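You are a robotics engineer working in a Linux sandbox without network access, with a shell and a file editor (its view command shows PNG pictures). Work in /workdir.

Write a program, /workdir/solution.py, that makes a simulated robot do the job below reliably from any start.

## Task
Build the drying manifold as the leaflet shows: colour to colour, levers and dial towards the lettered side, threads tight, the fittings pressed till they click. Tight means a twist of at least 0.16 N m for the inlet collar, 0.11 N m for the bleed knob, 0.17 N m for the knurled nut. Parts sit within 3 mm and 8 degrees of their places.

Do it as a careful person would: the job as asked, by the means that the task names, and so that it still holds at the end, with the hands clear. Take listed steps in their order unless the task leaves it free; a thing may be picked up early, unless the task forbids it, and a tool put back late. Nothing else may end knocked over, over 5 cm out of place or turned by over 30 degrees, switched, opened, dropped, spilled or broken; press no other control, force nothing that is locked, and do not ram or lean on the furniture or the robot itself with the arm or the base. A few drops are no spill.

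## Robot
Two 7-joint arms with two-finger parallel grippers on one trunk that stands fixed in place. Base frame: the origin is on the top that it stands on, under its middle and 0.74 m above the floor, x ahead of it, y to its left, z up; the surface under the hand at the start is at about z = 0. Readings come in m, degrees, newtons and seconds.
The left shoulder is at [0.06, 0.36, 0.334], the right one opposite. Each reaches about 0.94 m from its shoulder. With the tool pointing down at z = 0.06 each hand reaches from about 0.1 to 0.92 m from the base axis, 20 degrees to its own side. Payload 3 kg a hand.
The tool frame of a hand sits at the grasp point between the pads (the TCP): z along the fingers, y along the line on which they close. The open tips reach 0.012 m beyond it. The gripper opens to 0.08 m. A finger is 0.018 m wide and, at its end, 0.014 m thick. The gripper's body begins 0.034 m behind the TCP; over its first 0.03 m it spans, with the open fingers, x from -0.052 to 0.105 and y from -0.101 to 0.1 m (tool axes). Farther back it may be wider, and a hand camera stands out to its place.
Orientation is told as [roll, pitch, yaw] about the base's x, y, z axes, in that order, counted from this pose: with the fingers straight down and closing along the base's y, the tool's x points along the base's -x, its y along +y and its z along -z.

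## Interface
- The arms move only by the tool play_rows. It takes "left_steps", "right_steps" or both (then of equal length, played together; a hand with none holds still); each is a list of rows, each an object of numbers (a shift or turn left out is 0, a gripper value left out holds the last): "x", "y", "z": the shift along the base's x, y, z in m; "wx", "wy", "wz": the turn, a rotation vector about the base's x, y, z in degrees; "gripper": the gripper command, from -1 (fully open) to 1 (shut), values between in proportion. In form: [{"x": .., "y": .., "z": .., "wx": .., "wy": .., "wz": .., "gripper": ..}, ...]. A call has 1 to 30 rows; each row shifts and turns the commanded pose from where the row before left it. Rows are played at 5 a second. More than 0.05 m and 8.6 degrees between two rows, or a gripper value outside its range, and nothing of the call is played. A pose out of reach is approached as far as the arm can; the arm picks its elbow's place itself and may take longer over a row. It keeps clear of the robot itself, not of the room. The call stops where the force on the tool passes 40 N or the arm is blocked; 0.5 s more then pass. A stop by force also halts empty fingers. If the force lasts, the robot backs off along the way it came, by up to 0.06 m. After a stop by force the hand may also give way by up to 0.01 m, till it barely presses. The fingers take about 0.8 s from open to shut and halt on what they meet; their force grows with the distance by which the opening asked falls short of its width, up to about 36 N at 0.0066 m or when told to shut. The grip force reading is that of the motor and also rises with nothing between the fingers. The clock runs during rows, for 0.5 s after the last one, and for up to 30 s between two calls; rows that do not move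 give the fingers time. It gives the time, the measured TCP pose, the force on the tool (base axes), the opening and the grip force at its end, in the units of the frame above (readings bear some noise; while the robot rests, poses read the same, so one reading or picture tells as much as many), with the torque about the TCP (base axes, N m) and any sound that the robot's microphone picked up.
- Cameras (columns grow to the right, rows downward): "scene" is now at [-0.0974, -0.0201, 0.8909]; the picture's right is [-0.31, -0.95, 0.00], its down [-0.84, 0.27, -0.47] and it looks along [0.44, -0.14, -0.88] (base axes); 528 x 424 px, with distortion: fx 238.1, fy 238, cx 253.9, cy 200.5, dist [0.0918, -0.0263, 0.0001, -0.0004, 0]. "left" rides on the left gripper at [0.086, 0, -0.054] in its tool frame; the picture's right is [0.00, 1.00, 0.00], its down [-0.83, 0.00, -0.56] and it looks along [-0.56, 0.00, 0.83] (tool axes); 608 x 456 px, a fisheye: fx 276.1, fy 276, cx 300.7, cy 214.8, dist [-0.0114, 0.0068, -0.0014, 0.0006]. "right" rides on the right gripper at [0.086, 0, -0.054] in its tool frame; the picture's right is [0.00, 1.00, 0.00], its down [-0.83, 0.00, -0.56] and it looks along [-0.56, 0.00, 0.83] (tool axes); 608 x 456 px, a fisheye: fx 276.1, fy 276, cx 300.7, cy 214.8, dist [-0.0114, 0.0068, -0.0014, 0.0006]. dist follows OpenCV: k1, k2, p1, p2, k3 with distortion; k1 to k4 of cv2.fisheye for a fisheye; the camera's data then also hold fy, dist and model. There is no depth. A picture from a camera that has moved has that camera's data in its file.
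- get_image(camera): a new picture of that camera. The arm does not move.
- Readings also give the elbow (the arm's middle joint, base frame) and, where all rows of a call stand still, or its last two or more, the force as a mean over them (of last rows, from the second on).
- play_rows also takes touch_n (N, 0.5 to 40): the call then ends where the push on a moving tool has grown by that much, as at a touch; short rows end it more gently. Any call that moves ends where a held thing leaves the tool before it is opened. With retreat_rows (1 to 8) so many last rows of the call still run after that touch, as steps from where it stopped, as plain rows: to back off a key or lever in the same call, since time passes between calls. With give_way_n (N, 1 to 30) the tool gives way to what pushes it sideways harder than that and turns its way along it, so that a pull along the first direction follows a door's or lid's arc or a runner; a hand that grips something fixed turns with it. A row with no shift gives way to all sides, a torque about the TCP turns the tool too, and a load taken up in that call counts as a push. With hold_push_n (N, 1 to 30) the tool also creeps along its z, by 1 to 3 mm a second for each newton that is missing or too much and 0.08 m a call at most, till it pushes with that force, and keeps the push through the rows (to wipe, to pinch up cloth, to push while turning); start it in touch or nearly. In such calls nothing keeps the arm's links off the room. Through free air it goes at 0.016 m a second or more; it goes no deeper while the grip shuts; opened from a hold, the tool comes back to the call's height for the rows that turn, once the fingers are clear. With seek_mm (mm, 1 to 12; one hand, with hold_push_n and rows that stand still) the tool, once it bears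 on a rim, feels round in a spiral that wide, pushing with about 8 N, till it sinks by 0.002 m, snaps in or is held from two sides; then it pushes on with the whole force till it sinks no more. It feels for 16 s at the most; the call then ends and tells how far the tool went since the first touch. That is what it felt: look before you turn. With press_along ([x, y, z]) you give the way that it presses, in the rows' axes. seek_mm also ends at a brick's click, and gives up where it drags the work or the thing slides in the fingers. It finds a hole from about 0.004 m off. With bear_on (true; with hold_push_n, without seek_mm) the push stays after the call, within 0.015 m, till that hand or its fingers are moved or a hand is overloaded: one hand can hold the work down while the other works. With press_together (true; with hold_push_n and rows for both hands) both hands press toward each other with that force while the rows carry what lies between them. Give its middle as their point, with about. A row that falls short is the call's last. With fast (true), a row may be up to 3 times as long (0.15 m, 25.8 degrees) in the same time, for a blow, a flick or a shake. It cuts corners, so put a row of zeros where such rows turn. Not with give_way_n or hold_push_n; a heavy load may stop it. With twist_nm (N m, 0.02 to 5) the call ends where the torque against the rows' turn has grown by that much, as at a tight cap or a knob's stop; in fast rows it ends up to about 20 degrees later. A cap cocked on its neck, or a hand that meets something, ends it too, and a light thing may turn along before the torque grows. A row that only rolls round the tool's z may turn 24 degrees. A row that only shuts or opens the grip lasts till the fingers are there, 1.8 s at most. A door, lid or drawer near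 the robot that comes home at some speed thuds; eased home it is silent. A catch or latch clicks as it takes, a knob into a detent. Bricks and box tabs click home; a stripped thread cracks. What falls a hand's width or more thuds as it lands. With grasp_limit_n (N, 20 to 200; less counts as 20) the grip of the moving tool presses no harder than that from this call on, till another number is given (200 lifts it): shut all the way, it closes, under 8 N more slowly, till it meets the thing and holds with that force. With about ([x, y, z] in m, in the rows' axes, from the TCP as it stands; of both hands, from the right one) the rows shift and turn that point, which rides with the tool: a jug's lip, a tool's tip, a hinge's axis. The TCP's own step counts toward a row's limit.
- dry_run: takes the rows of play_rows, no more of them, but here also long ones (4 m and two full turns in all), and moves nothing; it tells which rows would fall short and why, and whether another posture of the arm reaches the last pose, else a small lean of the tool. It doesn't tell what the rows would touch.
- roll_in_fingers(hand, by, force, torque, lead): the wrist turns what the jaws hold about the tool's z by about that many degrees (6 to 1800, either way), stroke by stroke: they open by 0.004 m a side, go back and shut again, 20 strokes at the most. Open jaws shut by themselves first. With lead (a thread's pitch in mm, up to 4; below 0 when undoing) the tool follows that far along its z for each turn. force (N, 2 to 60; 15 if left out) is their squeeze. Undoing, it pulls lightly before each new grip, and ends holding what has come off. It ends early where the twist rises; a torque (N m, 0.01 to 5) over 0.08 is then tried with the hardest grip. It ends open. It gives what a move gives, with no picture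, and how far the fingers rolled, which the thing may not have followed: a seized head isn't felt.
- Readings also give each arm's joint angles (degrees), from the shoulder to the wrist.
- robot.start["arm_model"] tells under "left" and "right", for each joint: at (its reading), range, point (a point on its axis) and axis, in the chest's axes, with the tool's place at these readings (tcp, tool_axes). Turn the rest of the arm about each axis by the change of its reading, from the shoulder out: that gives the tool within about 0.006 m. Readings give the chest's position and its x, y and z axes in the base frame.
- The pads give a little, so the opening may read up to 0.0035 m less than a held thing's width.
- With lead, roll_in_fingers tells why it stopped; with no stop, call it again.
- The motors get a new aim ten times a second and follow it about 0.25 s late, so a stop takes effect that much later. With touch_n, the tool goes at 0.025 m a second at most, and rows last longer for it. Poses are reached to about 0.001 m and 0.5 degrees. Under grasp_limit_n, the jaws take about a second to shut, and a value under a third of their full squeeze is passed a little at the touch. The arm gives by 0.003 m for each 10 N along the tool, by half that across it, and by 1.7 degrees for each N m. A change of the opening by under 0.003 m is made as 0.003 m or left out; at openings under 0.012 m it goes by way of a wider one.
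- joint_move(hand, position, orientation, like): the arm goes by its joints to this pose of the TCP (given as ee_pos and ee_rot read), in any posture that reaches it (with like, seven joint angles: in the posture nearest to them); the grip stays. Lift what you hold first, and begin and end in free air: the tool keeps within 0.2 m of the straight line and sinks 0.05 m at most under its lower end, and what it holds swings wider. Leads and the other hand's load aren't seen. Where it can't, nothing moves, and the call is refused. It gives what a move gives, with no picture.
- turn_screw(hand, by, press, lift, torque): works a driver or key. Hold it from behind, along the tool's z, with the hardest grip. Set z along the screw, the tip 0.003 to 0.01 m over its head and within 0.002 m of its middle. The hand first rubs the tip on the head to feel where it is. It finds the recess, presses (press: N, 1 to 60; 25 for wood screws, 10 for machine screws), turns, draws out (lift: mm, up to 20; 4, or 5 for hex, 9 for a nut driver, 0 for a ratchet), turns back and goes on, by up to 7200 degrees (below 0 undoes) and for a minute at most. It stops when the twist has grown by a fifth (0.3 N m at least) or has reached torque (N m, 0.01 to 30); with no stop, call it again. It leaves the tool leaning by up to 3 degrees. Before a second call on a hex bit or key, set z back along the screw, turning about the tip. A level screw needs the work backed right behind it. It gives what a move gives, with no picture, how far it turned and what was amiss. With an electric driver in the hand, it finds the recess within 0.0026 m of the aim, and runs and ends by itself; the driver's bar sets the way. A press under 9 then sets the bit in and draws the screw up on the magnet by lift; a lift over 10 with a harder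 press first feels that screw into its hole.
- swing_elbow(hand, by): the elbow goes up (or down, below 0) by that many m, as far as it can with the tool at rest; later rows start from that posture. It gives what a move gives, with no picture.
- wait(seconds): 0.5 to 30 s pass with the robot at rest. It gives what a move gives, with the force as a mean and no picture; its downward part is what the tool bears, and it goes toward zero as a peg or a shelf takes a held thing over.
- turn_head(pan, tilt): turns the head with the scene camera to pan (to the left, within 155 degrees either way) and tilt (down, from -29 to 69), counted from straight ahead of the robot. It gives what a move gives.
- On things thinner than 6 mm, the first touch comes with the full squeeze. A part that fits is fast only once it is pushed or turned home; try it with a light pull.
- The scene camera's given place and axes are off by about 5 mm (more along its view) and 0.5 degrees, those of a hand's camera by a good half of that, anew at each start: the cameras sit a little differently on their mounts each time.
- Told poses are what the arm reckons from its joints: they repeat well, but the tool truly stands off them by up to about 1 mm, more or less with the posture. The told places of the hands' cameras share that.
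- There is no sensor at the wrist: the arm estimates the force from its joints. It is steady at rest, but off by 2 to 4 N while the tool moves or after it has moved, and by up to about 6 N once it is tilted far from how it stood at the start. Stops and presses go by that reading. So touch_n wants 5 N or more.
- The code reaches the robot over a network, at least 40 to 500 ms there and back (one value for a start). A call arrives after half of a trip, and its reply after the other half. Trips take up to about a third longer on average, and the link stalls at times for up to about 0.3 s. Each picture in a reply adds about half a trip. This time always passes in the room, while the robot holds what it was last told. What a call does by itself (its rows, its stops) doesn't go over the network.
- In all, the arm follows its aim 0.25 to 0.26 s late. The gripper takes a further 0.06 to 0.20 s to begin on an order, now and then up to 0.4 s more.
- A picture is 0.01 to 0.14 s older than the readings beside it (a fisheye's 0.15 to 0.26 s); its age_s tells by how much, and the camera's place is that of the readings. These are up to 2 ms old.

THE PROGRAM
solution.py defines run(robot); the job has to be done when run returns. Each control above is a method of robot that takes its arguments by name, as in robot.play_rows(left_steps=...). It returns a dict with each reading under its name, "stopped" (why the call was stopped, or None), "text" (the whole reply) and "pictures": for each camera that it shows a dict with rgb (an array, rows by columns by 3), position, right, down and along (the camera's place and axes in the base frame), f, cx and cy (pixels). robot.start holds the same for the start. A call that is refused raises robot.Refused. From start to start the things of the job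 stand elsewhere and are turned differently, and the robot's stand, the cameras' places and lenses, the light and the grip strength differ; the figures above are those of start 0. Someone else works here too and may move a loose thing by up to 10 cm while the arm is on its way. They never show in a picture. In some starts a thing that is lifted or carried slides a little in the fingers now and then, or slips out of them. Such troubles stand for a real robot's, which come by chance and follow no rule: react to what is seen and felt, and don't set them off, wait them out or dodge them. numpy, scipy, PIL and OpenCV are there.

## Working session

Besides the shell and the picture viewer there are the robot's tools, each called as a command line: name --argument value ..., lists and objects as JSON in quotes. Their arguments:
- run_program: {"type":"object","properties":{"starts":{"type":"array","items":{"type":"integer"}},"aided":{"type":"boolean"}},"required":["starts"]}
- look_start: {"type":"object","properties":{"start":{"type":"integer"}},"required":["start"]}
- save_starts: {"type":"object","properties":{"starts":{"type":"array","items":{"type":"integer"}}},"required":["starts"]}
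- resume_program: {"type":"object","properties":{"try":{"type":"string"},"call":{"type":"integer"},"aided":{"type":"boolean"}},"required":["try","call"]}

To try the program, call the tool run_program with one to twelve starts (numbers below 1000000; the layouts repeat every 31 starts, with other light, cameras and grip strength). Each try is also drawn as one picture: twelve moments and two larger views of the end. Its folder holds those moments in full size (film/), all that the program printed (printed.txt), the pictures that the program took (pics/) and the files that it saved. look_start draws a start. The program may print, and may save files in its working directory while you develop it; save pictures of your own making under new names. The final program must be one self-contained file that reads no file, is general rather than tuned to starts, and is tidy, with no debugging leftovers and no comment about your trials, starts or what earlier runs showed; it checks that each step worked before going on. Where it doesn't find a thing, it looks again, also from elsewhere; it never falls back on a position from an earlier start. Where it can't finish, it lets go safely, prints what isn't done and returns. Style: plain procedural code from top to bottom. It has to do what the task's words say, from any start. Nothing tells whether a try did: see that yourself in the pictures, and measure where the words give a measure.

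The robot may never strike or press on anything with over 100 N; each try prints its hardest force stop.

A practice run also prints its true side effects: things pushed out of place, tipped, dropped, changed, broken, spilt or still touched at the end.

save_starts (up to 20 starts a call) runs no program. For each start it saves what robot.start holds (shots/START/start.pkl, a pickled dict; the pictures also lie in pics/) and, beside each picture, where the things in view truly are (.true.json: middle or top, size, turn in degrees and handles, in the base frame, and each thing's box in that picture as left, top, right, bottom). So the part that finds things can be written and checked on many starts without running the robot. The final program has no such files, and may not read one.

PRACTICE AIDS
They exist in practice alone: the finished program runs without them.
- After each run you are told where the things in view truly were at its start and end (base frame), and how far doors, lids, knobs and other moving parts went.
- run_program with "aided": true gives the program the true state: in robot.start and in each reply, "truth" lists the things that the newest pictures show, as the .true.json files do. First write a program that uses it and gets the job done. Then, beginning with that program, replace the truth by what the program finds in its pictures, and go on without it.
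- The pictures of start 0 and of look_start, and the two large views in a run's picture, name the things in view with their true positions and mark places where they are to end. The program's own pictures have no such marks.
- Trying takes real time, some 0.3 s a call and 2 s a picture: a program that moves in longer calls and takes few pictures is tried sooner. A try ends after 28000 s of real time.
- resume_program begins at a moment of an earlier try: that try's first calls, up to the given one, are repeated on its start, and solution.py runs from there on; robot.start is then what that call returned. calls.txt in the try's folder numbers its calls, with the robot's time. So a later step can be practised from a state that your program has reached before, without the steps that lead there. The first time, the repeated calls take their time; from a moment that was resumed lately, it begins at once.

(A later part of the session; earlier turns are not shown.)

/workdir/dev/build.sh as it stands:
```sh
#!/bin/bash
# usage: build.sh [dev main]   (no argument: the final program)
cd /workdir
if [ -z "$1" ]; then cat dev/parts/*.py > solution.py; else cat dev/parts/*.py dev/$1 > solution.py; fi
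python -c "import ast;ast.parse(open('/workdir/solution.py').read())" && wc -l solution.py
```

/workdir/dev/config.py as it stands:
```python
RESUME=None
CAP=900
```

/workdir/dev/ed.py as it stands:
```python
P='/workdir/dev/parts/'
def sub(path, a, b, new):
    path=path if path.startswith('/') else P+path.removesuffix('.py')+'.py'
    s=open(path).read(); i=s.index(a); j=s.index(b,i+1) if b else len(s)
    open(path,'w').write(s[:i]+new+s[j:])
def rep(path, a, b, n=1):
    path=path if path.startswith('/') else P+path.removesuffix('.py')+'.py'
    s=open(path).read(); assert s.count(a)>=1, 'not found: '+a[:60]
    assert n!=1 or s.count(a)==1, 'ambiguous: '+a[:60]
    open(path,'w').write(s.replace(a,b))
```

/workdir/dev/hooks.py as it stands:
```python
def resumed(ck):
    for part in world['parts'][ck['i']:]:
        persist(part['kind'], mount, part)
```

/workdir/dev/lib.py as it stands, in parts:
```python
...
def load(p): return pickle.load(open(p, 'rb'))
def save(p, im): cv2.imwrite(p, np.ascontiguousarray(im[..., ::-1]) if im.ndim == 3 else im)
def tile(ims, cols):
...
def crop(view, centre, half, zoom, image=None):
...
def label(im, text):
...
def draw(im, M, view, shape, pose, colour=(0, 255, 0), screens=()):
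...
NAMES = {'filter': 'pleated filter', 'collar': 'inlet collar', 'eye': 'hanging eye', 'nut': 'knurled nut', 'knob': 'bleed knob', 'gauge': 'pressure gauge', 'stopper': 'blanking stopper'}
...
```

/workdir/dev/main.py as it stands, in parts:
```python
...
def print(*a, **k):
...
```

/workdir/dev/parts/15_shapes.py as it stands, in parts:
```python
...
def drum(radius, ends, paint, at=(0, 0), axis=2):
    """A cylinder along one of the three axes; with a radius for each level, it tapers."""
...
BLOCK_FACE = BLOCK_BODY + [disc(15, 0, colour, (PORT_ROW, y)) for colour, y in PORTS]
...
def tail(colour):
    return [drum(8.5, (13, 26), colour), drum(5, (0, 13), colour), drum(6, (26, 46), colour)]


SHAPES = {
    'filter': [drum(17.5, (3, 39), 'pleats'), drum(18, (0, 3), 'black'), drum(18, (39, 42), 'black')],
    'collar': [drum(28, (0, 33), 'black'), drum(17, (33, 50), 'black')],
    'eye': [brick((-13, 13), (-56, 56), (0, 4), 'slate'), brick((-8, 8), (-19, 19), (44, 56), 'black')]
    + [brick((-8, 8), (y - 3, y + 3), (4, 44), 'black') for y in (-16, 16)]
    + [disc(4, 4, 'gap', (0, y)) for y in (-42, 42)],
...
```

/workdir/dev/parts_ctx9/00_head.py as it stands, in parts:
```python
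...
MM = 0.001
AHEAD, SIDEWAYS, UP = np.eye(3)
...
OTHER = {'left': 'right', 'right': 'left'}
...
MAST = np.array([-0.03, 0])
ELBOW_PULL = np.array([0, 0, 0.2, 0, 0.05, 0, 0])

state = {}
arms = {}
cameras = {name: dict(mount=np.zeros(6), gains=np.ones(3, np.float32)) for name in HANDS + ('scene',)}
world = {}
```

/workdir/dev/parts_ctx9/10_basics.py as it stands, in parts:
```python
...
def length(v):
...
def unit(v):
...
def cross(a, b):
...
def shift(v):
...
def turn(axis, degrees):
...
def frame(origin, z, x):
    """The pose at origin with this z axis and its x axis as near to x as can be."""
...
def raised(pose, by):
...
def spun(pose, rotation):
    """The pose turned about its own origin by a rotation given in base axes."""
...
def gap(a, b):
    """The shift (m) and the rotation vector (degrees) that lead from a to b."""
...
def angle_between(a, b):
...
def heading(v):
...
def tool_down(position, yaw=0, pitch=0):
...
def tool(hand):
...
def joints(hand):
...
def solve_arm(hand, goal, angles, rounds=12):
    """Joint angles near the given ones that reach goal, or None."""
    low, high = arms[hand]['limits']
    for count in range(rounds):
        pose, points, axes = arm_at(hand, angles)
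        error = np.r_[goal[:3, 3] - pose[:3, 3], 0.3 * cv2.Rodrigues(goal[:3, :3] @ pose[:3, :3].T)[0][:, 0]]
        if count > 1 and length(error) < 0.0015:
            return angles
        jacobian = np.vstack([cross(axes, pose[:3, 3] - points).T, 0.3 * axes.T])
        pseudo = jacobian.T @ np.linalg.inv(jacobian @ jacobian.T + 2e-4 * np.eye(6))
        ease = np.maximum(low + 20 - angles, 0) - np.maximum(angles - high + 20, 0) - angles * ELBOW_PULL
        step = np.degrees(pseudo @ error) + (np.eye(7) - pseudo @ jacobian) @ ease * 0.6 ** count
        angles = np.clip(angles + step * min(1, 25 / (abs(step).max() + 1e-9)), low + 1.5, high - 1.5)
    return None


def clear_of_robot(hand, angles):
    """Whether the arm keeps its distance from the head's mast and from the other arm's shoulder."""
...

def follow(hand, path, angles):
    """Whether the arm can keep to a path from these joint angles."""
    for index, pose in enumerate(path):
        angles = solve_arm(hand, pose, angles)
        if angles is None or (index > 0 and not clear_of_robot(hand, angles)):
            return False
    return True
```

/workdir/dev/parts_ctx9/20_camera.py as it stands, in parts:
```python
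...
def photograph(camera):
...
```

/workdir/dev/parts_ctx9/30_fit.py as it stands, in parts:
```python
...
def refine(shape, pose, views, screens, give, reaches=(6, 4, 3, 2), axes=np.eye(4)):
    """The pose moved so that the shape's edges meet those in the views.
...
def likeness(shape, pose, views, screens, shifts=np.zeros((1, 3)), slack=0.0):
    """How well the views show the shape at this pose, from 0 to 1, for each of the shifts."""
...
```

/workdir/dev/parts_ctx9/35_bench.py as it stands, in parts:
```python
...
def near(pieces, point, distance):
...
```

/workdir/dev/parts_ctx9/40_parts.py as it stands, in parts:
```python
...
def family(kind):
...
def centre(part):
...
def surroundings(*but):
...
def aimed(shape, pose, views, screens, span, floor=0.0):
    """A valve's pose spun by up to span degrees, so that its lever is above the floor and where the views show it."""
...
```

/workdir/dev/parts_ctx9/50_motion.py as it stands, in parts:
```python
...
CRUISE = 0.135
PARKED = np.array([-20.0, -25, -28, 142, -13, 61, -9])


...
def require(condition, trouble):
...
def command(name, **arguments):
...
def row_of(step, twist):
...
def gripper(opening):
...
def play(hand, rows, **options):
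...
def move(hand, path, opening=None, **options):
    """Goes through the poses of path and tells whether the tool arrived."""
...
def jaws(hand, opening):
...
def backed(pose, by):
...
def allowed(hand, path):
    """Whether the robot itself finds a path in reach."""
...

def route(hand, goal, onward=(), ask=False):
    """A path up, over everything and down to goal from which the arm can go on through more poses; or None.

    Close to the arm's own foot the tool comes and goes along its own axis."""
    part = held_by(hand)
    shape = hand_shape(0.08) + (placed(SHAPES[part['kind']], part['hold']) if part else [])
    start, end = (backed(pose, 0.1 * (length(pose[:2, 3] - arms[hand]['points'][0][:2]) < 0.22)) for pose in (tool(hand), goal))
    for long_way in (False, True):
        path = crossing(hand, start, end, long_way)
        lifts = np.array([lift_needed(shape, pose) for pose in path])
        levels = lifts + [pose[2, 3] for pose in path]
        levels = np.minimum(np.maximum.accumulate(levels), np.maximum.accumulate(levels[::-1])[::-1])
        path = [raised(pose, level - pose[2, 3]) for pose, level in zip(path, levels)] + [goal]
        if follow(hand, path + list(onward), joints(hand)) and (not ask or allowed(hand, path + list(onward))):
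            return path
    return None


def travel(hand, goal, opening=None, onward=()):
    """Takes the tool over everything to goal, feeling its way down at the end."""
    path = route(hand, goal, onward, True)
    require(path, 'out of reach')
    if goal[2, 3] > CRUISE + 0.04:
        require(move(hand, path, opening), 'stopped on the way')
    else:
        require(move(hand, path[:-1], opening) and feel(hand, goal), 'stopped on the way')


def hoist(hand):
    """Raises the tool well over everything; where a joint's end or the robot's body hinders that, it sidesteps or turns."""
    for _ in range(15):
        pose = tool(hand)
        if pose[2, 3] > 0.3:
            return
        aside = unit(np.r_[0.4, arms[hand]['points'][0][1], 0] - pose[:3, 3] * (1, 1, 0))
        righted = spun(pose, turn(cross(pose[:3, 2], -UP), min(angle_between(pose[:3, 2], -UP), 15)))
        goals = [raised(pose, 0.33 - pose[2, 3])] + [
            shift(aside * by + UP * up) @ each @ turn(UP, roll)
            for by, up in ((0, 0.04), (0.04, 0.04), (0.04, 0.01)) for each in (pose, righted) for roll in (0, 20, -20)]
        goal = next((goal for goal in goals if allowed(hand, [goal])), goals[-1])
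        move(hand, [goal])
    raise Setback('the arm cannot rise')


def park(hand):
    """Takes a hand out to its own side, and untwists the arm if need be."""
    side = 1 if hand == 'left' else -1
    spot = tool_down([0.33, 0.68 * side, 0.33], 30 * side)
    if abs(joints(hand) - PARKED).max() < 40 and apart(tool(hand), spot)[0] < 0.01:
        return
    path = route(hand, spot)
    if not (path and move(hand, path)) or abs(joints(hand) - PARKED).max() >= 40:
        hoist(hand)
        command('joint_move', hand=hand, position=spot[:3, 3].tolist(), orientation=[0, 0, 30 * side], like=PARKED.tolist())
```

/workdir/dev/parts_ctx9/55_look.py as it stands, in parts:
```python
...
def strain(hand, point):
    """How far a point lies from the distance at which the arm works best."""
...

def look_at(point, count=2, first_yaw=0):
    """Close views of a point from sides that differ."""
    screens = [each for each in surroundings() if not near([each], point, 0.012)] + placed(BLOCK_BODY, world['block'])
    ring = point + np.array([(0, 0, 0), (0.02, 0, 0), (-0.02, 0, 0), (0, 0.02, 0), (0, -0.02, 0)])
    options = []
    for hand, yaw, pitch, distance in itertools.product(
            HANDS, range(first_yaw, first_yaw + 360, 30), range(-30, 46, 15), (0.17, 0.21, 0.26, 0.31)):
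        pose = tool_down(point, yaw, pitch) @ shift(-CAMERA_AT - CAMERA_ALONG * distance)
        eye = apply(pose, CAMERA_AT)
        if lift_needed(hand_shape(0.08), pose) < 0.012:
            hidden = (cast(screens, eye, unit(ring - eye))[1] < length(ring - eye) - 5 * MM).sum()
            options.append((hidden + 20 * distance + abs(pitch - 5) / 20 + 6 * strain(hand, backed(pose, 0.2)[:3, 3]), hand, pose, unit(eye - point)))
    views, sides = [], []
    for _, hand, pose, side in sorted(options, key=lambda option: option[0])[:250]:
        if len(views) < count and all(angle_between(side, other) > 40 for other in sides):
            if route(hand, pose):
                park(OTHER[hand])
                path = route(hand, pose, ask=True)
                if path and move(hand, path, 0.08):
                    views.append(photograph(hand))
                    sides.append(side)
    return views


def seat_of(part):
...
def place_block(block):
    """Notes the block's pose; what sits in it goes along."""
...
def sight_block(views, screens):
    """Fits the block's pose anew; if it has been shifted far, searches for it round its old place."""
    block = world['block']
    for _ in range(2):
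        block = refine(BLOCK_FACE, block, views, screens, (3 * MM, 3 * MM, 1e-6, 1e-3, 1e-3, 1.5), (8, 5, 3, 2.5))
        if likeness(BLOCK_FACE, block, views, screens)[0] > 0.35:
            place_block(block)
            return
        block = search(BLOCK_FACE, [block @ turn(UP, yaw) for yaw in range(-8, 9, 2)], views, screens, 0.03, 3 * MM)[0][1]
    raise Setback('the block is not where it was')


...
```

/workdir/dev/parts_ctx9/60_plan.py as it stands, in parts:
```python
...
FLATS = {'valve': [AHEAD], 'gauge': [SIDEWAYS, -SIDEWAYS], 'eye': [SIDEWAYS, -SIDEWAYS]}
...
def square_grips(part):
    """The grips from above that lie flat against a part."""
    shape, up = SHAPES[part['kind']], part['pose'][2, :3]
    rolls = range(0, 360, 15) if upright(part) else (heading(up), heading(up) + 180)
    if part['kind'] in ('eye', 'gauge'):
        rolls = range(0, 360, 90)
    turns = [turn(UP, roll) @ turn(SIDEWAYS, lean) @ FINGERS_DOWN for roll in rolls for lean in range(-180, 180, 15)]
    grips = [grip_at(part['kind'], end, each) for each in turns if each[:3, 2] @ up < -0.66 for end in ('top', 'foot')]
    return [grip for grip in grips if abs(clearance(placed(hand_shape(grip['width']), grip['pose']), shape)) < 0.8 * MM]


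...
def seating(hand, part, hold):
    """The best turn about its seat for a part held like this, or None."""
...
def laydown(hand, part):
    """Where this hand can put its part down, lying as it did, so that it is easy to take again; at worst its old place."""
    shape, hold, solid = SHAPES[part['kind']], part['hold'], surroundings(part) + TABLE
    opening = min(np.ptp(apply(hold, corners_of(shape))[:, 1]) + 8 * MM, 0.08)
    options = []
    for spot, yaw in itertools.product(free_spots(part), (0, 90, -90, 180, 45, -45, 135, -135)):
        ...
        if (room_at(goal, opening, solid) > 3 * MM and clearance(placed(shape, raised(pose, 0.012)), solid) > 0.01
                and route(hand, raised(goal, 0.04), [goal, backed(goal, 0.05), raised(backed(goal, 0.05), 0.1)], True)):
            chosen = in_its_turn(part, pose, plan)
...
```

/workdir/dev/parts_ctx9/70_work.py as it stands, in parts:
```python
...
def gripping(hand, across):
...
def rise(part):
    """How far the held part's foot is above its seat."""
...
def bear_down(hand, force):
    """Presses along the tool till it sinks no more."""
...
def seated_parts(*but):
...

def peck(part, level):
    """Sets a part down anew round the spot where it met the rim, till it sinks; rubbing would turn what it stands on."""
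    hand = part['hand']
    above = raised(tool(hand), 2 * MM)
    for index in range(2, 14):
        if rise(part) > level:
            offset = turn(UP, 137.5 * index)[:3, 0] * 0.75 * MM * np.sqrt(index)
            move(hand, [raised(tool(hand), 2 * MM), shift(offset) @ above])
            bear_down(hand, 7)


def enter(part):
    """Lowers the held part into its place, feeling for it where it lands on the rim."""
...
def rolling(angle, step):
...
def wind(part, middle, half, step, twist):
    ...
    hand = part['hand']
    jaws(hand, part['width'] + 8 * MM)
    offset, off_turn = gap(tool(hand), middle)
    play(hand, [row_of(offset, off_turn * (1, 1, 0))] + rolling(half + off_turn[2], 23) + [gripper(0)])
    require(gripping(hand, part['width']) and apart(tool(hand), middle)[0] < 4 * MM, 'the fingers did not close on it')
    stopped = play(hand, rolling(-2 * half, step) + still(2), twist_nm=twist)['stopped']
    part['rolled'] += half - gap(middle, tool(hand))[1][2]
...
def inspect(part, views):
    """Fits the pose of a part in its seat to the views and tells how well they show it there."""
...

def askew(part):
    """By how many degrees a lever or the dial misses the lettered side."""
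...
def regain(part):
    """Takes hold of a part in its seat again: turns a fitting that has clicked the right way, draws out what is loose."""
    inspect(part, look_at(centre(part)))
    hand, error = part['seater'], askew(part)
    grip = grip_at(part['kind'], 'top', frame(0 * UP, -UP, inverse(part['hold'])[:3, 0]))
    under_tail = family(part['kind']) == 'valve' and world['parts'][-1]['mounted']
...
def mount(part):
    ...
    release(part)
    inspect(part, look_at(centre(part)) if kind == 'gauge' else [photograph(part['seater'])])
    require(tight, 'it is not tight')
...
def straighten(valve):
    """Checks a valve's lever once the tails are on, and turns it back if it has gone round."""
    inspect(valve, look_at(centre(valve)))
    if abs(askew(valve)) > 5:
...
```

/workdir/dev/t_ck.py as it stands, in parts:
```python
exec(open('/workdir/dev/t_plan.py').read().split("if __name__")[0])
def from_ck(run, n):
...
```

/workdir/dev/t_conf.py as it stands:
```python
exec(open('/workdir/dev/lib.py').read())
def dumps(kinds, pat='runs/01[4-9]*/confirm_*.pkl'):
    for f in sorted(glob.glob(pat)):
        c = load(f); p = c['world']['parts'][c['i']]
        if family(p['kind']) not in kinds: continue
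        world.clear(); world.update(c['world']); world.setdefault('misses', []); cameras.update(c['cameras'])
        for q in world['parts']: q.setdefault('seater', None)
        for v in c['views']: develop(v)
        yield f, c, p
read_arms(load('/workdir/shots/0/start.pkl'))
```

```bash
cd /workdir && grep -n "cannot rise" runs/026_start116/log.txt | head -1; awk '/cannot rise/{exit} {print}' runs/026_start116/log.txt | grep -v "^   dry_run" | tail -14 | cut -c1-330;  awk '/cannot rise/{exit} {print}' runs/026_start116/log.txt | grep "^   dry_run" | cut -c1-170 | awk 'NR<8 || NR%40==0'
```

```text
417:!! nut: the arm cannot rise
   #328 play_rows l {'twist_nm': 0.2} {'stopped': 'stopped in row 2 (left hand): the torque grew by the amount asked; the commanded pose is now the measured one', 'stopped in row 2 (left hand)': 'the torque grew by the amount asked; the commanded pose is now the measured one'} p[ 433.5 -130.    74.7] f[0.5, -1.0, 2.4] m0.06 w24.
   #331 play_rows l {'twist_nm': 0.2} {'stopped': 'stopped in row 2 (left hand): the torque grew by the amount asked; the commanded pose is now the measured one', 'stopped in row 2 (left hand)': 'the torque grew by the amount asked; the commanded pose is now the measured one'} p[ 433.5 -130.1   74.7] f[1.3, -2.7, 2.7] m0.05 w24.
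  screwed True rolled 2210
  release rise -0.4
  block [ 405.1 -181. ] -0.3 [([0.405, -0.18, 0.04], -90.0)]
  inspect pic39 0.80 rise 1.0 at [ 433.3 -131.1   63.6] tilt 0 err [ 0.3 -1.1 -0.4] true tilt 0
== mount 4 nut call 334 t 647 real 1039
 confirm nut pic41 n2 0.82 at [ 205.6 -351.    18.6] tilt 0 err [ 0.6 -1.  -0.4] true tilt 0
== free 4 nut call 342 t 662 real 1048
 take nut left top w25 o39 cost 2.5 lean 30
  taken pic42 w24.2
  put down nut w24.2
   #357 play_rows l  {'stopped': "stopped in row 4 (left hand): the force on the tool changed by as much as was asked; the commanded pose now lies on the row's line, as far along as the tool got", 'stopped in row 4 (left hand)': "the force on the tool changed by as much as was asked; the commanded pose now lies on the row's line
  release rise -43.8
   dry_run: left hand would fall short: row 5, 6 (row 5: the arm would meet the other arm; short by 0.03 m and 5.0 degrees; another posture of the arm reaches the
   dry_run: left hand would fall short: row 7, 8 (row 7: the arm would meet the other arm; short by 0.008 m and 4.0 degrees; another posture of the arm reaches th
   dry_run: left hand would fall short: row 1 (row 1: joint 5, 6, 7 at its end (1 is at the shoulder); short by 0.16 m and 0.0 degrees; another posture of the arm
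   dry_run: left hand would fall short: row 1 (row 1: joint 5, 6, 7 at its end (1 is at the shoulder); short by 0.038 m and 0.0 degrees; another posture of the ar
   dry_run: left hand would fall short: row 1 (row 1: joint 5, 6 at its end (1 is at the shoulder); short by 0.038 m and 18.0 degrees; another posture of the arm 
   dry_run: left hand would fall short: row 1 (row 1: joint 5, 6, 7 at its end (1 is at the shoulder); short by 0.039 m and 19.0 degrees; another posture of the a
   dry_run: left hand would fall short: row 1 (row 1: joint 5, 6, 7 at its end (1 is at the shoulder); short by 0.038 m and 15.0 degrees; another posture of the a
   dry_run: left hand would fall short: row 1 (row 1: joint 6, 7 at its end (1 is at the shoulder); short by 0.037 m and 23.0 degrees; another posture of the arm 
   dry_run: left hand would fall short: row 1 (row 1: joint 6, 7 at its end (1 is at the shoulder); short by 0.038 m and 0.0 degrees; another posture of the arm r
   dry_run: left hand would fall short: row 1 (row 1: joint 6, 7 at its end (1 is at the shoulder); short by 0.039 m and 19.0 degrees; another posture of the arm 
   dry_run: left hand would fall short: row 1 (row 1: joint 6, 7 at its end (1 is at the shoulder); short by 0.039 m and 24.0 degrees; another posture of the arm 
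   dry_run: left hand would fall short: row 1 (row 1: joint 6, 7 at its end (1 is at the shoulder); short by 0.052 m and 0.0 degrees; another posture of the arm r
   dry_run: left hand would fall short: row 1 (row 1: joint 6, 7 at its end (1 is at the shoulder); short by 0.055 m and 19.0 degrees; another posture of the arm 
   dry_run: left hand would fall short: row 1 (row 1: joint 6, 7 at its end (1 is at the shoulder); short by 0.054 m and 23.0 degrees; another posture of the arm 
```

```bash
cd /workdir && export OMP_NUM_THREADS=1 OPENBLAS_NUM_THREADS=1 && python - <<'EOF'
exec(open('/workdir/dev/ed.py').read())
# tail shape
rep('15_shapes',"drum(5, (0, 13), colour), drum(6, (26, 46), colour)]","drum((4, 4.6, 4.6), (0, 2.5, 13), colour), drum((6, 6, 4.2), (26, 40, 46), colour)]")
# IK
rep('00_head',"ELBOW_PULL = np.array([0, 0, 0.2, 0, 0.05, 0, 0])\n","""ELBOW_PULL = np.array([0, 0, 0.2, 0, 0.05, 0, 0])
ELBOW_SWINGS = np.array([(-55, -25, 72, 0, 63, 20, -42), (55, -25, -72, 0, -63, 20, 42)])
JOINT_MARGINS = np.array([1.5, 1.5, 1.5, 0.3, 1.5, 1.5, 1.5])
""")
rep('10_basics',"low + 1.5, high - 1.5)","low + JOINT_MARGINS, high - JOINT_MARGINS)")
sub('10_basics','def follow(',None,'''def follow(hand, path, angles):
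    """Whether the arm can keep to a path from these joint angles; once it is folded tight, its elbow may swing aside."""
    for index, pose in enumerate(path):
        seeds = [angles] + list(angles + ELBOW_SWINGS) * (angles[3] > 160 and abs(angles[2]) < 40)
        angles = next((found for seed in seeds if (found := solve_arm(hand, pose, seed)) is not None), None)
        if angles is None or (index > 0 and not clear_of_robot(hand, angles)):
            return False
    return True
'''.replace('list(angles + ELBOW_SWINGS) * (angles[3] > 160 and abs(angles[2]) < 40)','[angles + swing for swing in ELBOW_SWINGS if angles[3] > 160 and abs(angles[2]) < 40]'))
# motion: always ask the robot
rep('50_motion',"def route(hand, goal, onward=(), ask=False):","def route(hand, goal, onward=()):")
rep('50_motion'," and (not ask or allowed(hand, path + list(onward))):"," and allowed(hand, path + list(onward)):")
rep('50_motion',"""    path = route(hand, goal, onward, True)
    require(path, 'out of reach')
""","""    path = route(hand, goal, onward)
    if not path:
        park(hand)
        path = route(hand, goal, onward)
    require(path, 'out of reach')
""")
sub('50_motion','def hoist(','def park(','''def hoist(hand):
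    """Raises the tool well over everything; where a joint's end or the robot's body hinders that, it sidesteps or turns."""
    for _ in range(15):
        pose = tool(hand)
        aside = unit(np.r_[0.4, arms[hand]['points'][0][1], 0] - pose[:3, 3] * (1, 1, 0))
        righted = spun(pose, turn(cross(pose[:3, 2], -UP), min(angle_between(pose[:3, 2], -UP), 15)))
        goals = [raised(pose, 0.33 - pose[2, 3])] + [
            shift(aside * by + UP * up) @ each @ turn(UP, roll)
            for by, up in ((0, 0.04), (0.04, 0.04), (0.04, 0.01)) for each in (pose, righted) for roll in (0, 20, -20)]
        goal = next((goal for goal in goals if pose[2, 3] < 0.3 and allowed(hand, [goal])), None)
        if goal is None:
            return
        move(hand, [goal])


''')
rep('55_look',"path = route(hand, pose, ask=True)","path = route(hand, pose)")
rep('60_plan',"raised(backed(goal, 0.05), 0.1)], True)):","raised(backed(goal, 0.05), 0.1)])):")
rep('60_plan',"each[:3, 2] @ up < -0.66","each[:3, 2] @ up < -0.49")
# block
rep('55_look',"""        block = refine(BLOCK_FACE, block, views, screens, (3 * MM, 3 * MM, 1e-6, 1e-3, 1e-3, 1.5), (8, 5, 3, 2.5))
        if likeness(BLOCK_FACE, block, views, screens)[0] > 0.35:
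            place_block(block)
""","""        block = refine(BLOCK_FACE, block, views, screens, give, (8, 5, 3, 2.5))
        if likeness(BLOCK_FACE, block, views, screens)[0] > 0.35:
            place_block(refine(BLOCK_FACE[1:], block, views, screens, give, (5, 3, 2.5)))
""")
rep('55_look',"""    block = world['block']
    for _ in range(2):""","""    block, give = world['block'], (3 * MM, 3 * MM, 1e-6, 1e-3, 1e-3, 1.5)
    for _ in range(2):""")
rep('55_look','''def look_at(point, count=2, first_yaw=0):
    """Close views of a point from sides that differ."""''','''def look_at(point, count=2, first_yaw=0, side=0 * UP):
    """Close views of a point from ways that differ, by choice from this side of it."""''')
rep('55_look',"""            options.append((hidden + 20 * distance + abs(pitch - 5) / 20 + 6 * strain(hand, backed(pose, 0.2)[:3, 3]), hand, pose, unit(eye - point)))
    views, sides = [], []
    for _, hand, pose, side in sorted(options, key=lambda option: option[0])[:250]:
        if len(views) < count and all(angle_between(side, other) > 40 for other in sides):
            if route(hand, pose):
                park(OTHER[hand])
                path = route(hand, pose)
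                if path and move(hand, path, 0.08):
                    views.append(photograph(hand))
                    sides.append(side)
""","""            way = unit(eye - point)
            cost = hidden + 20 * distance + abs(pitch - 5) / 20 + 6 * strain(hand, backed(pose, 0.2)[:3, 3]) - 4 * way @ side
            options.append((cost, hand, pose, way))
    views, ways = [], []
    for _, hand, pose, way in sorted(options, key=lambda option: option[0])[:250]:
        if len(views) < count and all(angle_between(way, other) > 40 for other in ways):
            path = route(hand, pose)
            if path and move(hand, path, 0.08):
                views.append(photograph(hand))
                ways.append(way)
""")
EOF
grep -n "park(" dev/parts/*.py
```

```text
dev/parts/50_motion.py:146:        park(hand)
dev/parts/50_motion.py:170:def park(hand):
dev/parts/55_look.py:82:    park(OTHER[hand])
dev/parts/55_look.py:92:        park(hand)
dev/parts/70_work.py:24:    park(OTHER[hand])
dev/parts/70_work.py:75:    park(OTHER[hand])
dev/parts/70_work.py:137:    park(giver)
dev/parts/70_work.py:214:        park(hand)
dev/parts/70_work.py:363:        park(hand)
```

```bash
cd /workdir && export OMP_NUM_THREADS=1 OPENBLAS_NUM_THREADS=1 && python - <<'EOF'
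exec(open('/workdir/dev/ed.py').read())
rep('50_motion',"def route(hand, goal, onward=()):","def route(hand, goal, onward=(), planning=True):")
rep('50_motion','''    Close to the arm's own foot the tool comes and goes along its own axis."""''','''    Close to the arm's own foot the tool comes and goes along its own axis. In planning, the robot is asked
    only while the other hand is parked, as that hand would make way."""''')
rep('50_motion',"""        if follow(hand, path + list(onward), joints(hand)) and allowed(hand, path + list(onward)):
""","""        whole = path + list(onward)
        if follow(hand, whole, joints(hand)) and (planning and not parked(OTHER[hand]) or allowed(hand, whole)):
""")
rep('50_motion',"path = route(hand, goal, onward)\n","path = route(hand, goal, onward, False)\n",2)
rep('50_motion',"PARKED = np.array([-20.0, -25, -28, 142, -13, 61, -9])\n","""PARKING = {'left': ([0.33, 0.68, 0.33], 30), 'right': ([0.33, -0.68, 0.33], -30)}
PARKED = np.array([-20.0, -25, -28, 142, -13, 61, -9])
""")
rep('50_motion',"def route(","""def parked(hand):
    return abs(joints(hand) - PARKED).max() < 40 and length(tool(hand)[:3, 3] - PARKING[hand][0]) < 0.01


def route(""")
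sub('50_motion','def park(hand)',None,'''def park(hand):
    """Takes a hand out to its own side, and untwists the arm if need be."""
    spot, yaw = PARKING[hand]
    path = not parked(hand) and route(hand, tool_down(spot, yaw), (), False)
    if path:
        move(hand, path)
    if not parked(hand):
        hoist(hand)
        command('joint_move', hand=hand, position=spot, orientation=[0, 0, yaw], like=PARKED.tolist())
''')
rep('55_look',"""        if len(views) < count and all(angle_between(way, other) > 40 for other in ways):
            path = route(hand, pose)
""","""        if len(views) < count and all(angle_between(way, other) > 40 for other in ways) and route(hand, pose):
            path = parked(OTHER[hand]) or park(OTHER[hand])
            path = route(hand, pose)
""".replace("path = parked(OTHER[hand]) or park(OTHER[hand])","park(OTHER[hand])"))
# work
sub('70_work','def peck(','def enter(','''def peck(part, level):
    """Sets a part down anew round the spot where it met the rim, till it sinks; rubbing would turn what it stands on."""
    hand = part['hand']
    above = raised(tool(hand), 2 * MM)
    offsets = [turn(UP, 137.5 * index)[:3, 0] * (1, 0.6, 0) * MM * np.sqrt(index) for index in range(2, 14)]
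    for offset in offsets + [0 * UP]:
        if rise(part) > level:
            move(hand, [raised(tool(hand), 2 * MM), above @ shift(offset)])
            bear_down(hand, 7)


''')
sub('70_work',"    jaws(hand, part['width'] + 8 * MM)\n    offset, off_turn","    stopped = play(","""    pull = np.array(state['reading'][hand + '_ft_force']) * (1, 1, 0)
    jaws(hand, part['width'] + 8 * MM)
    offset, off_turn = gap(tool(hand), middle)
    settling = row_of(offset * (0, 0, 0.5) + pull * 0.1 * MM * (length(pull) > 4), off_turn * (0.5, 0.5, 0))
    play(hand, [settling] + rolling(half + off_turn[2], 23) + [gripper(0)])
    if not gripping(hand, part['width']):
        jaws(hand, 0)
    require(gripping(hand, part['width']), 'the fingers did not close on it')
""")
rep('70_work',"""    inspect(part, look_at(centre(part)))
    hand, error = part['seater'], askew(part)
""","""    inspect(part, close_views(part))
    hand, error = part['seater'], askew(part)
    if family(part['kind']) not in FLATS:
        spin = seating(hand, part, part['hold']) or 0
        part['pose'] = frame(part['pose'][:3, 3], UP, (seat_of(part) @ turn(UP, spin))[:3, 0])
""")
rep('70_work',"def askew(part):",'''def close_views(part):
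    """Views of a part in its seat; of a valve, from the side of its lever."""
    return look_at(centre(part), side=seat_of(part)[:3, 0] * (family(part['kind']) == 'valve'))


def askew(part):''')
rep('70_work',"look_at(centre(part)) if kind == 'gauge'","close_views(part) if kind == 'gauge'")
rep('70_work',"inspect(valve, look_at(centre(valve)))","inspect(valve, close_views(valve))")
rep('dev/t_plan.py'.replace('dev','/workdir/dev'),"import","import",0) if False else None
EOF
cat dev/t_plan.py | head -30; cat dev/t_ck.py; grep -n "inspect" runs/026_start117/log.txt | tail -12 | cut -c1-170
```

```text
exec(open('/workdir/dev/lib.py').read())
from multiprocessing import Pool
class Fake:
    Refused=KeyError
    def dry_run(self,**k): return {'every row is in reach':1}
def put(hand,pose):
    q=solve_arm(hand,pose,PARKED)
    r=state['reading']; r[hand+'_ee_pos']=pose[:3,3]; r[hand+'_ee_rot']=Rotation.from_matrix((pose@inverse(FINGERS_DOWN))[:3,:3]).as_euler('xyz',degrees=True); r[hand+'_joint angles']=q
def setup(k):
    d=load(surveys()[k]); state.update(reading=d['start'],robot=Fake()); read_arms(d['start'])
    w=load(f'/workdir/dev/cache/w{k}.pkl'); world.update(w); world['parts']=kit(); world['misses']=[]
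    for p,o in zip(world['parts'],w['parts']): p['pose']=o['pose']; p['score']=1
    for h,s in (('left',1),('right',-1)): put(h,tool_down([0.33,0.68*s,0.33],30*s))
def desc(p,c):
    g=c[1]; return f"{c[0][0]}{g['end'][0]}{angle_between((p['pose']@g['pose'])[:3,2],-UP):.0f}/{(g['opening']-g['width'])*1000:.0f}"
def topview(p,half=.11,cell=.0011):
    c=centre(p); g=level_grid(c,half,half,cell); h=heights(surroundings(p),g); m=heights(body(p),g)>0
    im=cv2.applyColorMap(np.uint8(np.clip(h*2500,0,255)),cv2.COLORMAP_JET)[...,::-1].copy(); im[m]=255
    return np.ascontiguousarray(im[::-1,::-1])
name=lambda p:''.join(w[:3] for w in p['kind'].split())
out=[]
def locate(p): pass
def pick(h,p,g):
    out.append(f"[{name(p)} {h[0]}{g['end'][0]}{g['cost']:.0f}]"); p['tried'].append((h,p['pose']@g['pose'])); p.update(hand=h,hold=inverse(g['pose']),rested=p['pose'],last=centre(p),pose=None)
def put_down(p):
    h=p['hand']; pose=laydown(h,p)@p['hold']; p['hand']=None
    if apart(pose,p['rested'])[0]<1e-6: out.append('NOPLACE')
    p['pose']=pose
def push(p,h,start,step,sink=0): out.append(f"<{'roll' if sink else 'push'} {name(p)}>"); p["tried"].append((h,start)); p["pose"]=shift((0.5 if sink else 0.8)*step)@p['pose']
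def one(k):
exec(open('/workdir/dev/t_plan.py').read().split("if __name__")[0])
def from_ck(run, n):
    c = load(f'/workdir/runs/{run}/ck_{n}.pkl'); world.update(c['world']); cameras.update(c['cameras']); arms.update(c['arms'])
    f = sorted(glob.glob(f'/workdir/runs/{run}/confirm_*.pkl'))[0]
    state.update(reading=load(f)['reading'], robot=Fake())
    for h,s in (('left',1),('right',-1)): put(h,tool_down([0.33,0.68*s,0.33],30*s))
    return world['parts'][c['i']]
472:  inspect pic151 0.28 rise 1.1 at [361.7 -57.6  60.8] tilt 0 err [-0.3 -0.6  0.8] true tilt 2 yaw 173 true 178.0
476:  inspect pic153 0.28 rise 1.4 at [361.6 -57.6  61.1] tilt 0 err [-0.4 -0.6  1.1] true tilt 2 yaw 173 true 178.0
482:  inspect pic155 0.32 rise -1.2 at [364.5 -57.8  58.5] tilt 0 err [ 2.5  0.2 -1.5] true tilt 2 yaw -175 true -176.0
485:  inspect pic157 0.44 rise 0.7 at [362.5 -58.6  60.4] tilt 0 err [ 0.5 -0.6  0.4] true tilt 2 yaw -177 true -176.0
488:  inspect pic159 0.27 rise 2.3 at [ 360.3 -104.9   62.1] tilt 0 err [-0.7  0.1  2.1] true tilt 1 yaw 173 true 178.0
492:  inspect pic161 0.27 rise 3.2 at [ 360.3 -105.1   63. ] tilt 0 err [-0.7 -0.1  3. ] true tilt 1 yaw 175 true 178.0
498:  inspect pic163 0.30 rise -0.6 at [ 362.2 -105.6   59.2] tilt 0 err [ 1.2  1.4 -1.8] true tilt 3 yaw -171 true -177.0
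501:  inspect pic165 0.26 rise 1.7 at [ 360.5 -106.    61.4] tilt 0 err [-0.5  1.   0.4] true tilt 3 yaw -173 true -177.0
505:  inspect pic167 0.29 rise 2.3 at [ 360.5 -105.9   62.1] tilt 0 err [-0.5  1.1  1.1] true tilt 3 yaw -175 true -177.0
511:  inspect pic169 0.31 rise -0.4 at [ 362.5 -105.3   59.3] tilt 0 err [ 1.5  0.7 -0.7] true tilt 2 yaw -178 true 178.0
513:  inspect pic171 0.39 rise 0.1 at [ 359.1 -201.2   60. ] tilt 0 err [-1.9 -0.2  0. ] true tilt 1 yaw 176 true 179.0
515:  inspect pic173 0.24 rise 7.8 at [ 358.4 -297.    67.8] tilt 0 err [-1.6 -0.   7.8] true tilt 1 yaw -180 true 178.0
```

```bash
cd /workdir && export OMP_NUM_THREADS=1 OPENBLAS_NUM_THREADS=1 && cat > dev/t_tmp.py <<'EOF'
exec(open('/workdir/dev/lib.py').read())
ims=[]
for a in ('026_start117/inspect_151','026_start117/inspect_163','026_start117/inspect_173'):
    d=load(f'/workdir/runs/{a}.pkl'); world.update(d['world']); cameras.update(d['cameras']); p=world['parts'][d['i']]
    c=centre(p)
    for v in d['views'][:2]:
        im,M=crop(v,c,55,4)
        draw(im,M,v,SHAPES[p['kind']],p['pose'],(0,255,0),near(surroundings(p),c,0.12))
        ims.append(label(im,a))
save('/tmp/a.png',tile(ims[::2]+ims[1::2],3))
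EOF
python dev/t_tmp.py
```

```text
Traceback (most recent call last):
  File "/workdir/dev/t_tmp.py", line 8, in <module>
    draw(im,M,v,SHAPES[p['kind']],p['pose'],(0,255,0),near(surroundings(p),c,0.12))
                                                           ~~~~~~~~~~~~^^^
  File "/workdir/dev/parts/40_parts.py", line 34, in surroundings
    return fixtures() + [each for part in world['parts'] if part['pose'] is not None
           ~~~~~~~~^^
  File "/workdir/dev/parts/35_bench.py", line 57, in fixtures
    + [each for hand in HANDS for each in placed(ARM_FOOT, shift(arms[hand]['points'][0] * (1, 1, 0)))])
                                                                 ~~~~^^^^^^
KeyError: 'left'
```

View /tmp/a.png

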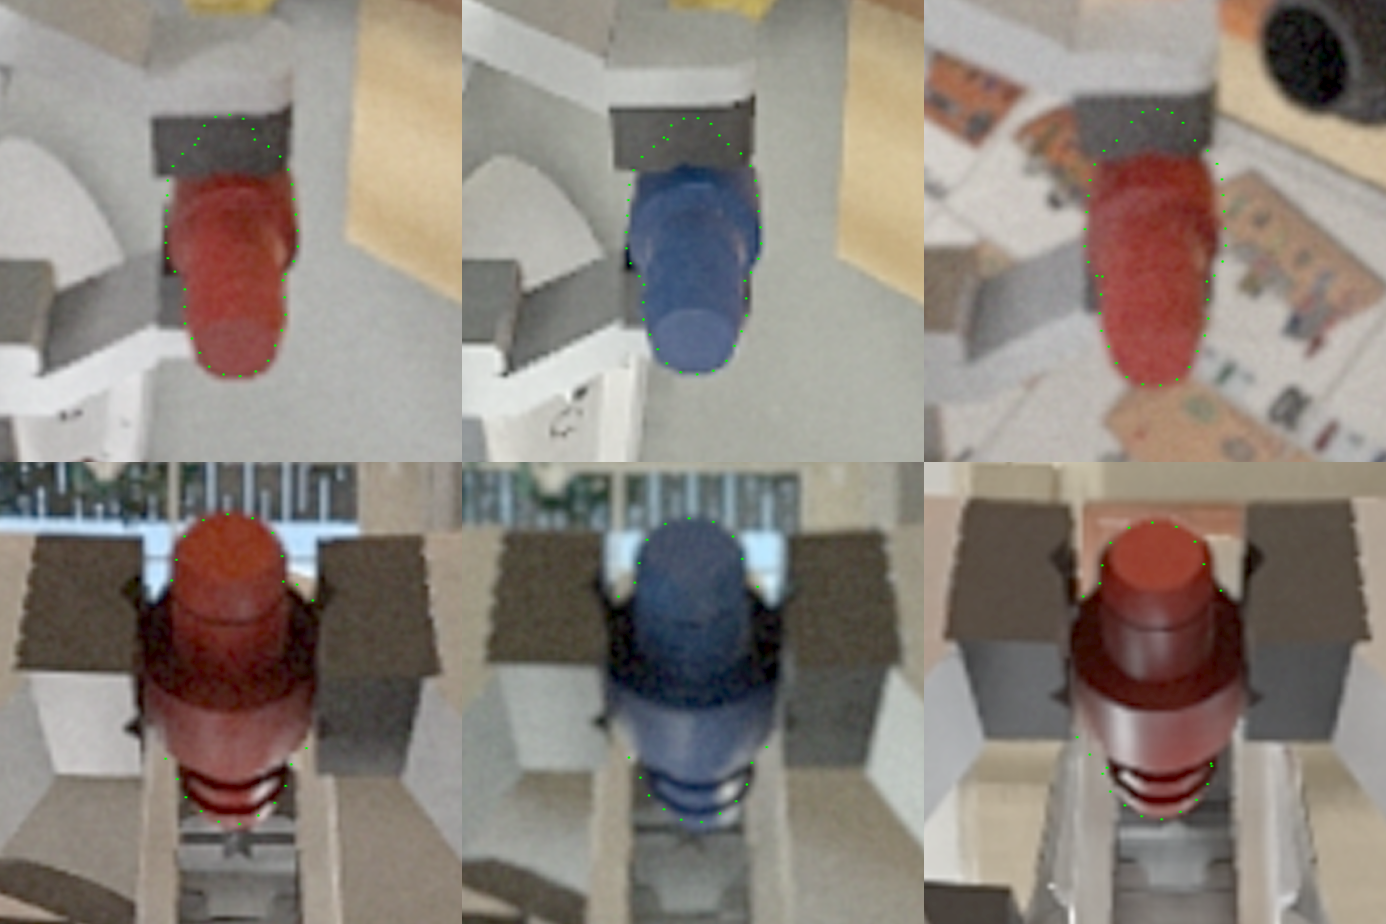

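```bash
cd /workdir && export OMP_NUM_THREADS=1 OPENBLAS_NUM_THREADS=1 && sed -i "s#^ims=\[\]#ims=[]; read_arms(load('/workdir/shots/0/start.pkl'))#" dev/t_tmp.py && python dev/t_tmp.py && echo ok
```

```text
ok
```

View /tmp/a.png

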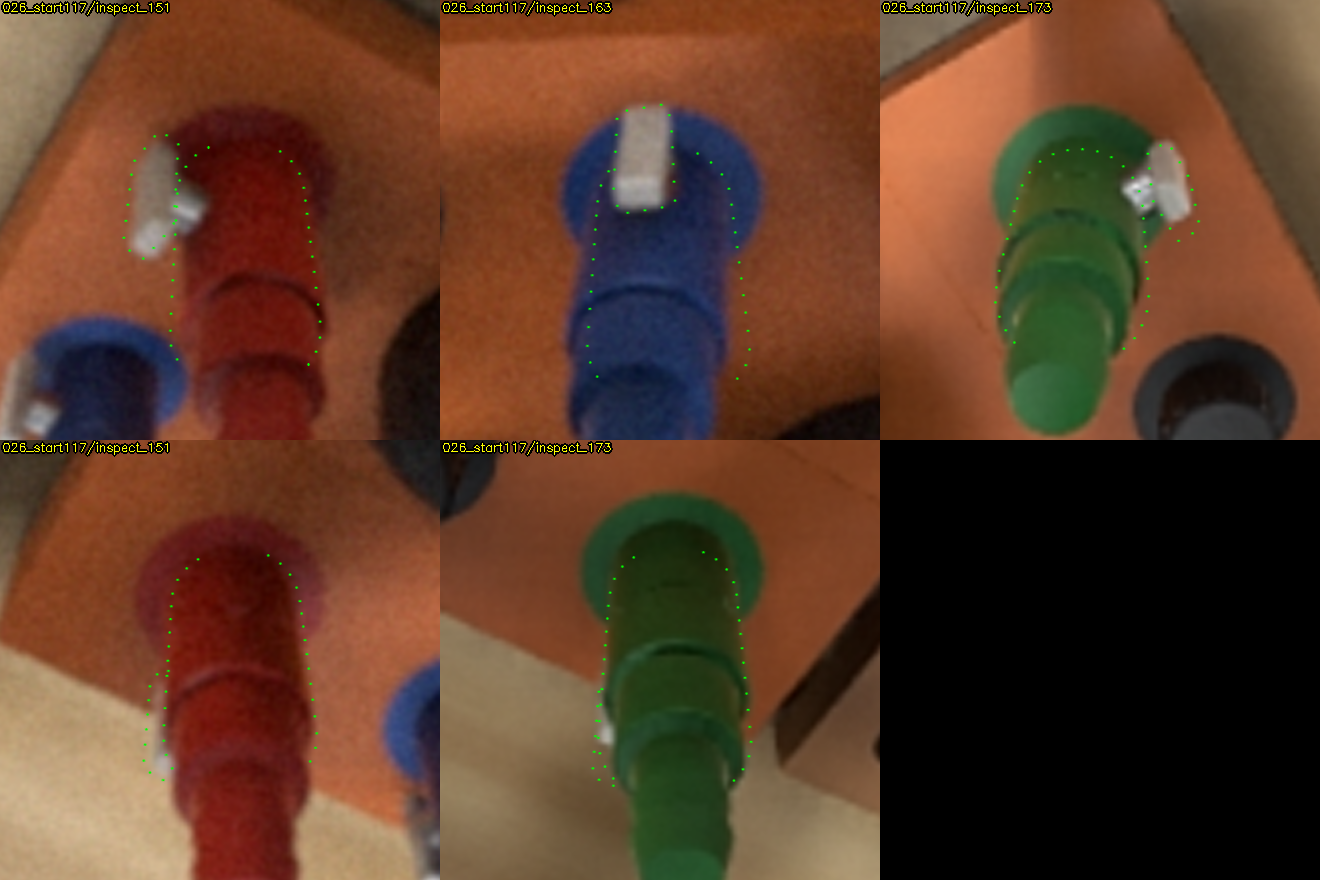

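```bash
cd /workdir && export OMP_NUM_THREADS=1 OPENBLAS_NUM_THREADS=1 && cat > dev/t_ins2.py <<'EOF'
exec(open('/workdir/dev/t_conf.py').read())
from multiprocessing import Pool
GIVES=[(0.3*MM,0.3*MM,2*MM,0.01,0.01,8),(1.5*MM,1.5*MM,2*MM,0.01,0.01,8),(1.5*MM,1.5*MM,2*MM,1.5,1.5,8),(1.5*MM,1.5*MM,0.5*MM,1.5,1.5,8),(3*MM,3*MM,0.5*MM,3,3,12)]
def one(pat):
  out=[]
  for f,c,p in dumps(['valve','gauge'],pat):
    t=[t for t in c['truth'] if t['name']==NAMES.get(p['kind'],p['kind'])]
    if not t: continue
    t=t[0]; views=c['views']; shape=SHAPES[p['kind']]
    sight_block(views, seated_parts())
    screens = near(surroundings(p), seat_of(p)[:3, 3], 0.12)
    pose = aimed(shape, frame(seat_of(p)[:3, 3], UP, p['pose'][:3, 0]), views, screens, 90)
    row=[]
    for g in GIVES:
        q=refine(shape,pose,views,screens,g,(6,5,4,3,2))
        row.append(((heading(q[:3,0])-(t['yaw']+90-180)+180)%360-180))
    out.append((family(p['kind']),len(views),world['parts'][-1]['mounted'],f[5:],row))
  return out
if __name__=='__main__':
    R=sum(Pool(2).map(one,[d+'/inspect_*.pkl' for d in sorted(glob.glob('runs/02[67]*'))]),[])
    for key in sorted({r[:3] for r in R}):
        E=np.array([r[4] for r in R if r[:3]==key]); print(key,len(E),'rms',np.sqrt((E**2).mean(0)),'max',abs(E).max(0),'mean',E.mean(0))
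EOF
python dev/t_ins2.py
```

```text
('gauge', 2, False) 10 rms [1.19 1.43 1.43 1.57 1.6 ] max [1.86 2.11 2.3  2.33 2.31] mean [-0.96 -1.15 -1.12 -0.97 -0.89]
('valve', 1, False) 40 rms [0.85 0.96 0.97 1.3  2.34] max [1.94 2.36 2.52 3.2  4.6 ] mean [0.36 0.46 0.41 0.41 0.06]
('valve', 1, True) 7 rms [1.98 1.63 1.5  1.49 2.36] max [3.9  3.33 3.37 3.37 4.1 ] mean [ 0.88 -0.09 -0.14 -0.2  -0.95]
('valve', 2, False) 1 rms [1.91 0.66 0.97 0.9  4.18] max [1.91 0.66 0.97 0.9  4.18] mean [-1.91 -0.66 -0.97 -0.9  -4.18]
('valve', 2, True) 47 rms [2.34 2.37 2.73 2.64 5.37] max [ 7.19  7.32  7.6   7.74 12.4 ] mean [-0.02  0.62  0.35  0.47 -0.28]
```

```bash
cd /workdir && export OMP_NUM_THREADS=1 OPENBLAS_NUM_THREADS=1 && time python dev/t_plan.py 6 13 28 1 2>&1 | cut -c1-700; python dev/t_reg.py tail 'runs/026*/confirm_*.pkl' | tail -12
```

```text
13: [redtai ra6] [yeltai rf1] | [nut lt1] [nut rt1] [sto la6] [blutai ra4] [gretai ra5] 26s
28: | [fil la6] [nut rt3] [nut rt1] [gau ra4] [yelval la5] [redtai rt2] [gretai rf1] 25s
6: [col lt0] [fil lt0] <push sto> <push sto> [blutai rt0] [redtai rt0] [gau rf0] <roll yeltai> | [eye lt1] [nut rt1] [nut rt4] [sto ra3] [sto ra5] [bluval rf0] [yelval lf0] [yeltai ra6] [gretai ra4] 58s
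1: <roll sto> [greval la3] [yeltai ra7] [redtai ra14] | [sto ra3] [sto lt6] [redval ra3] [blutai la6] 22s
52 18.544716358184814
real	1m13.632s
user	2m10.922s
sys	0m0.169s
```

```bash
cd /workdir && echo -e "RESUME=None\nCAP=4200" > dev/config.py && dev/build.sh main.py
python -c "
for l in (6,13,23,25,27,28,29,0,1,5,10,11): print(l, l+31*4, end='; ')"
```

```text
1967 solution.py
6 130; 13 137; 23 147; 25 149; 27 151; 28 152; 29 153; 0 124; 1 125; 5 129; 10 134; 11 135; 
```

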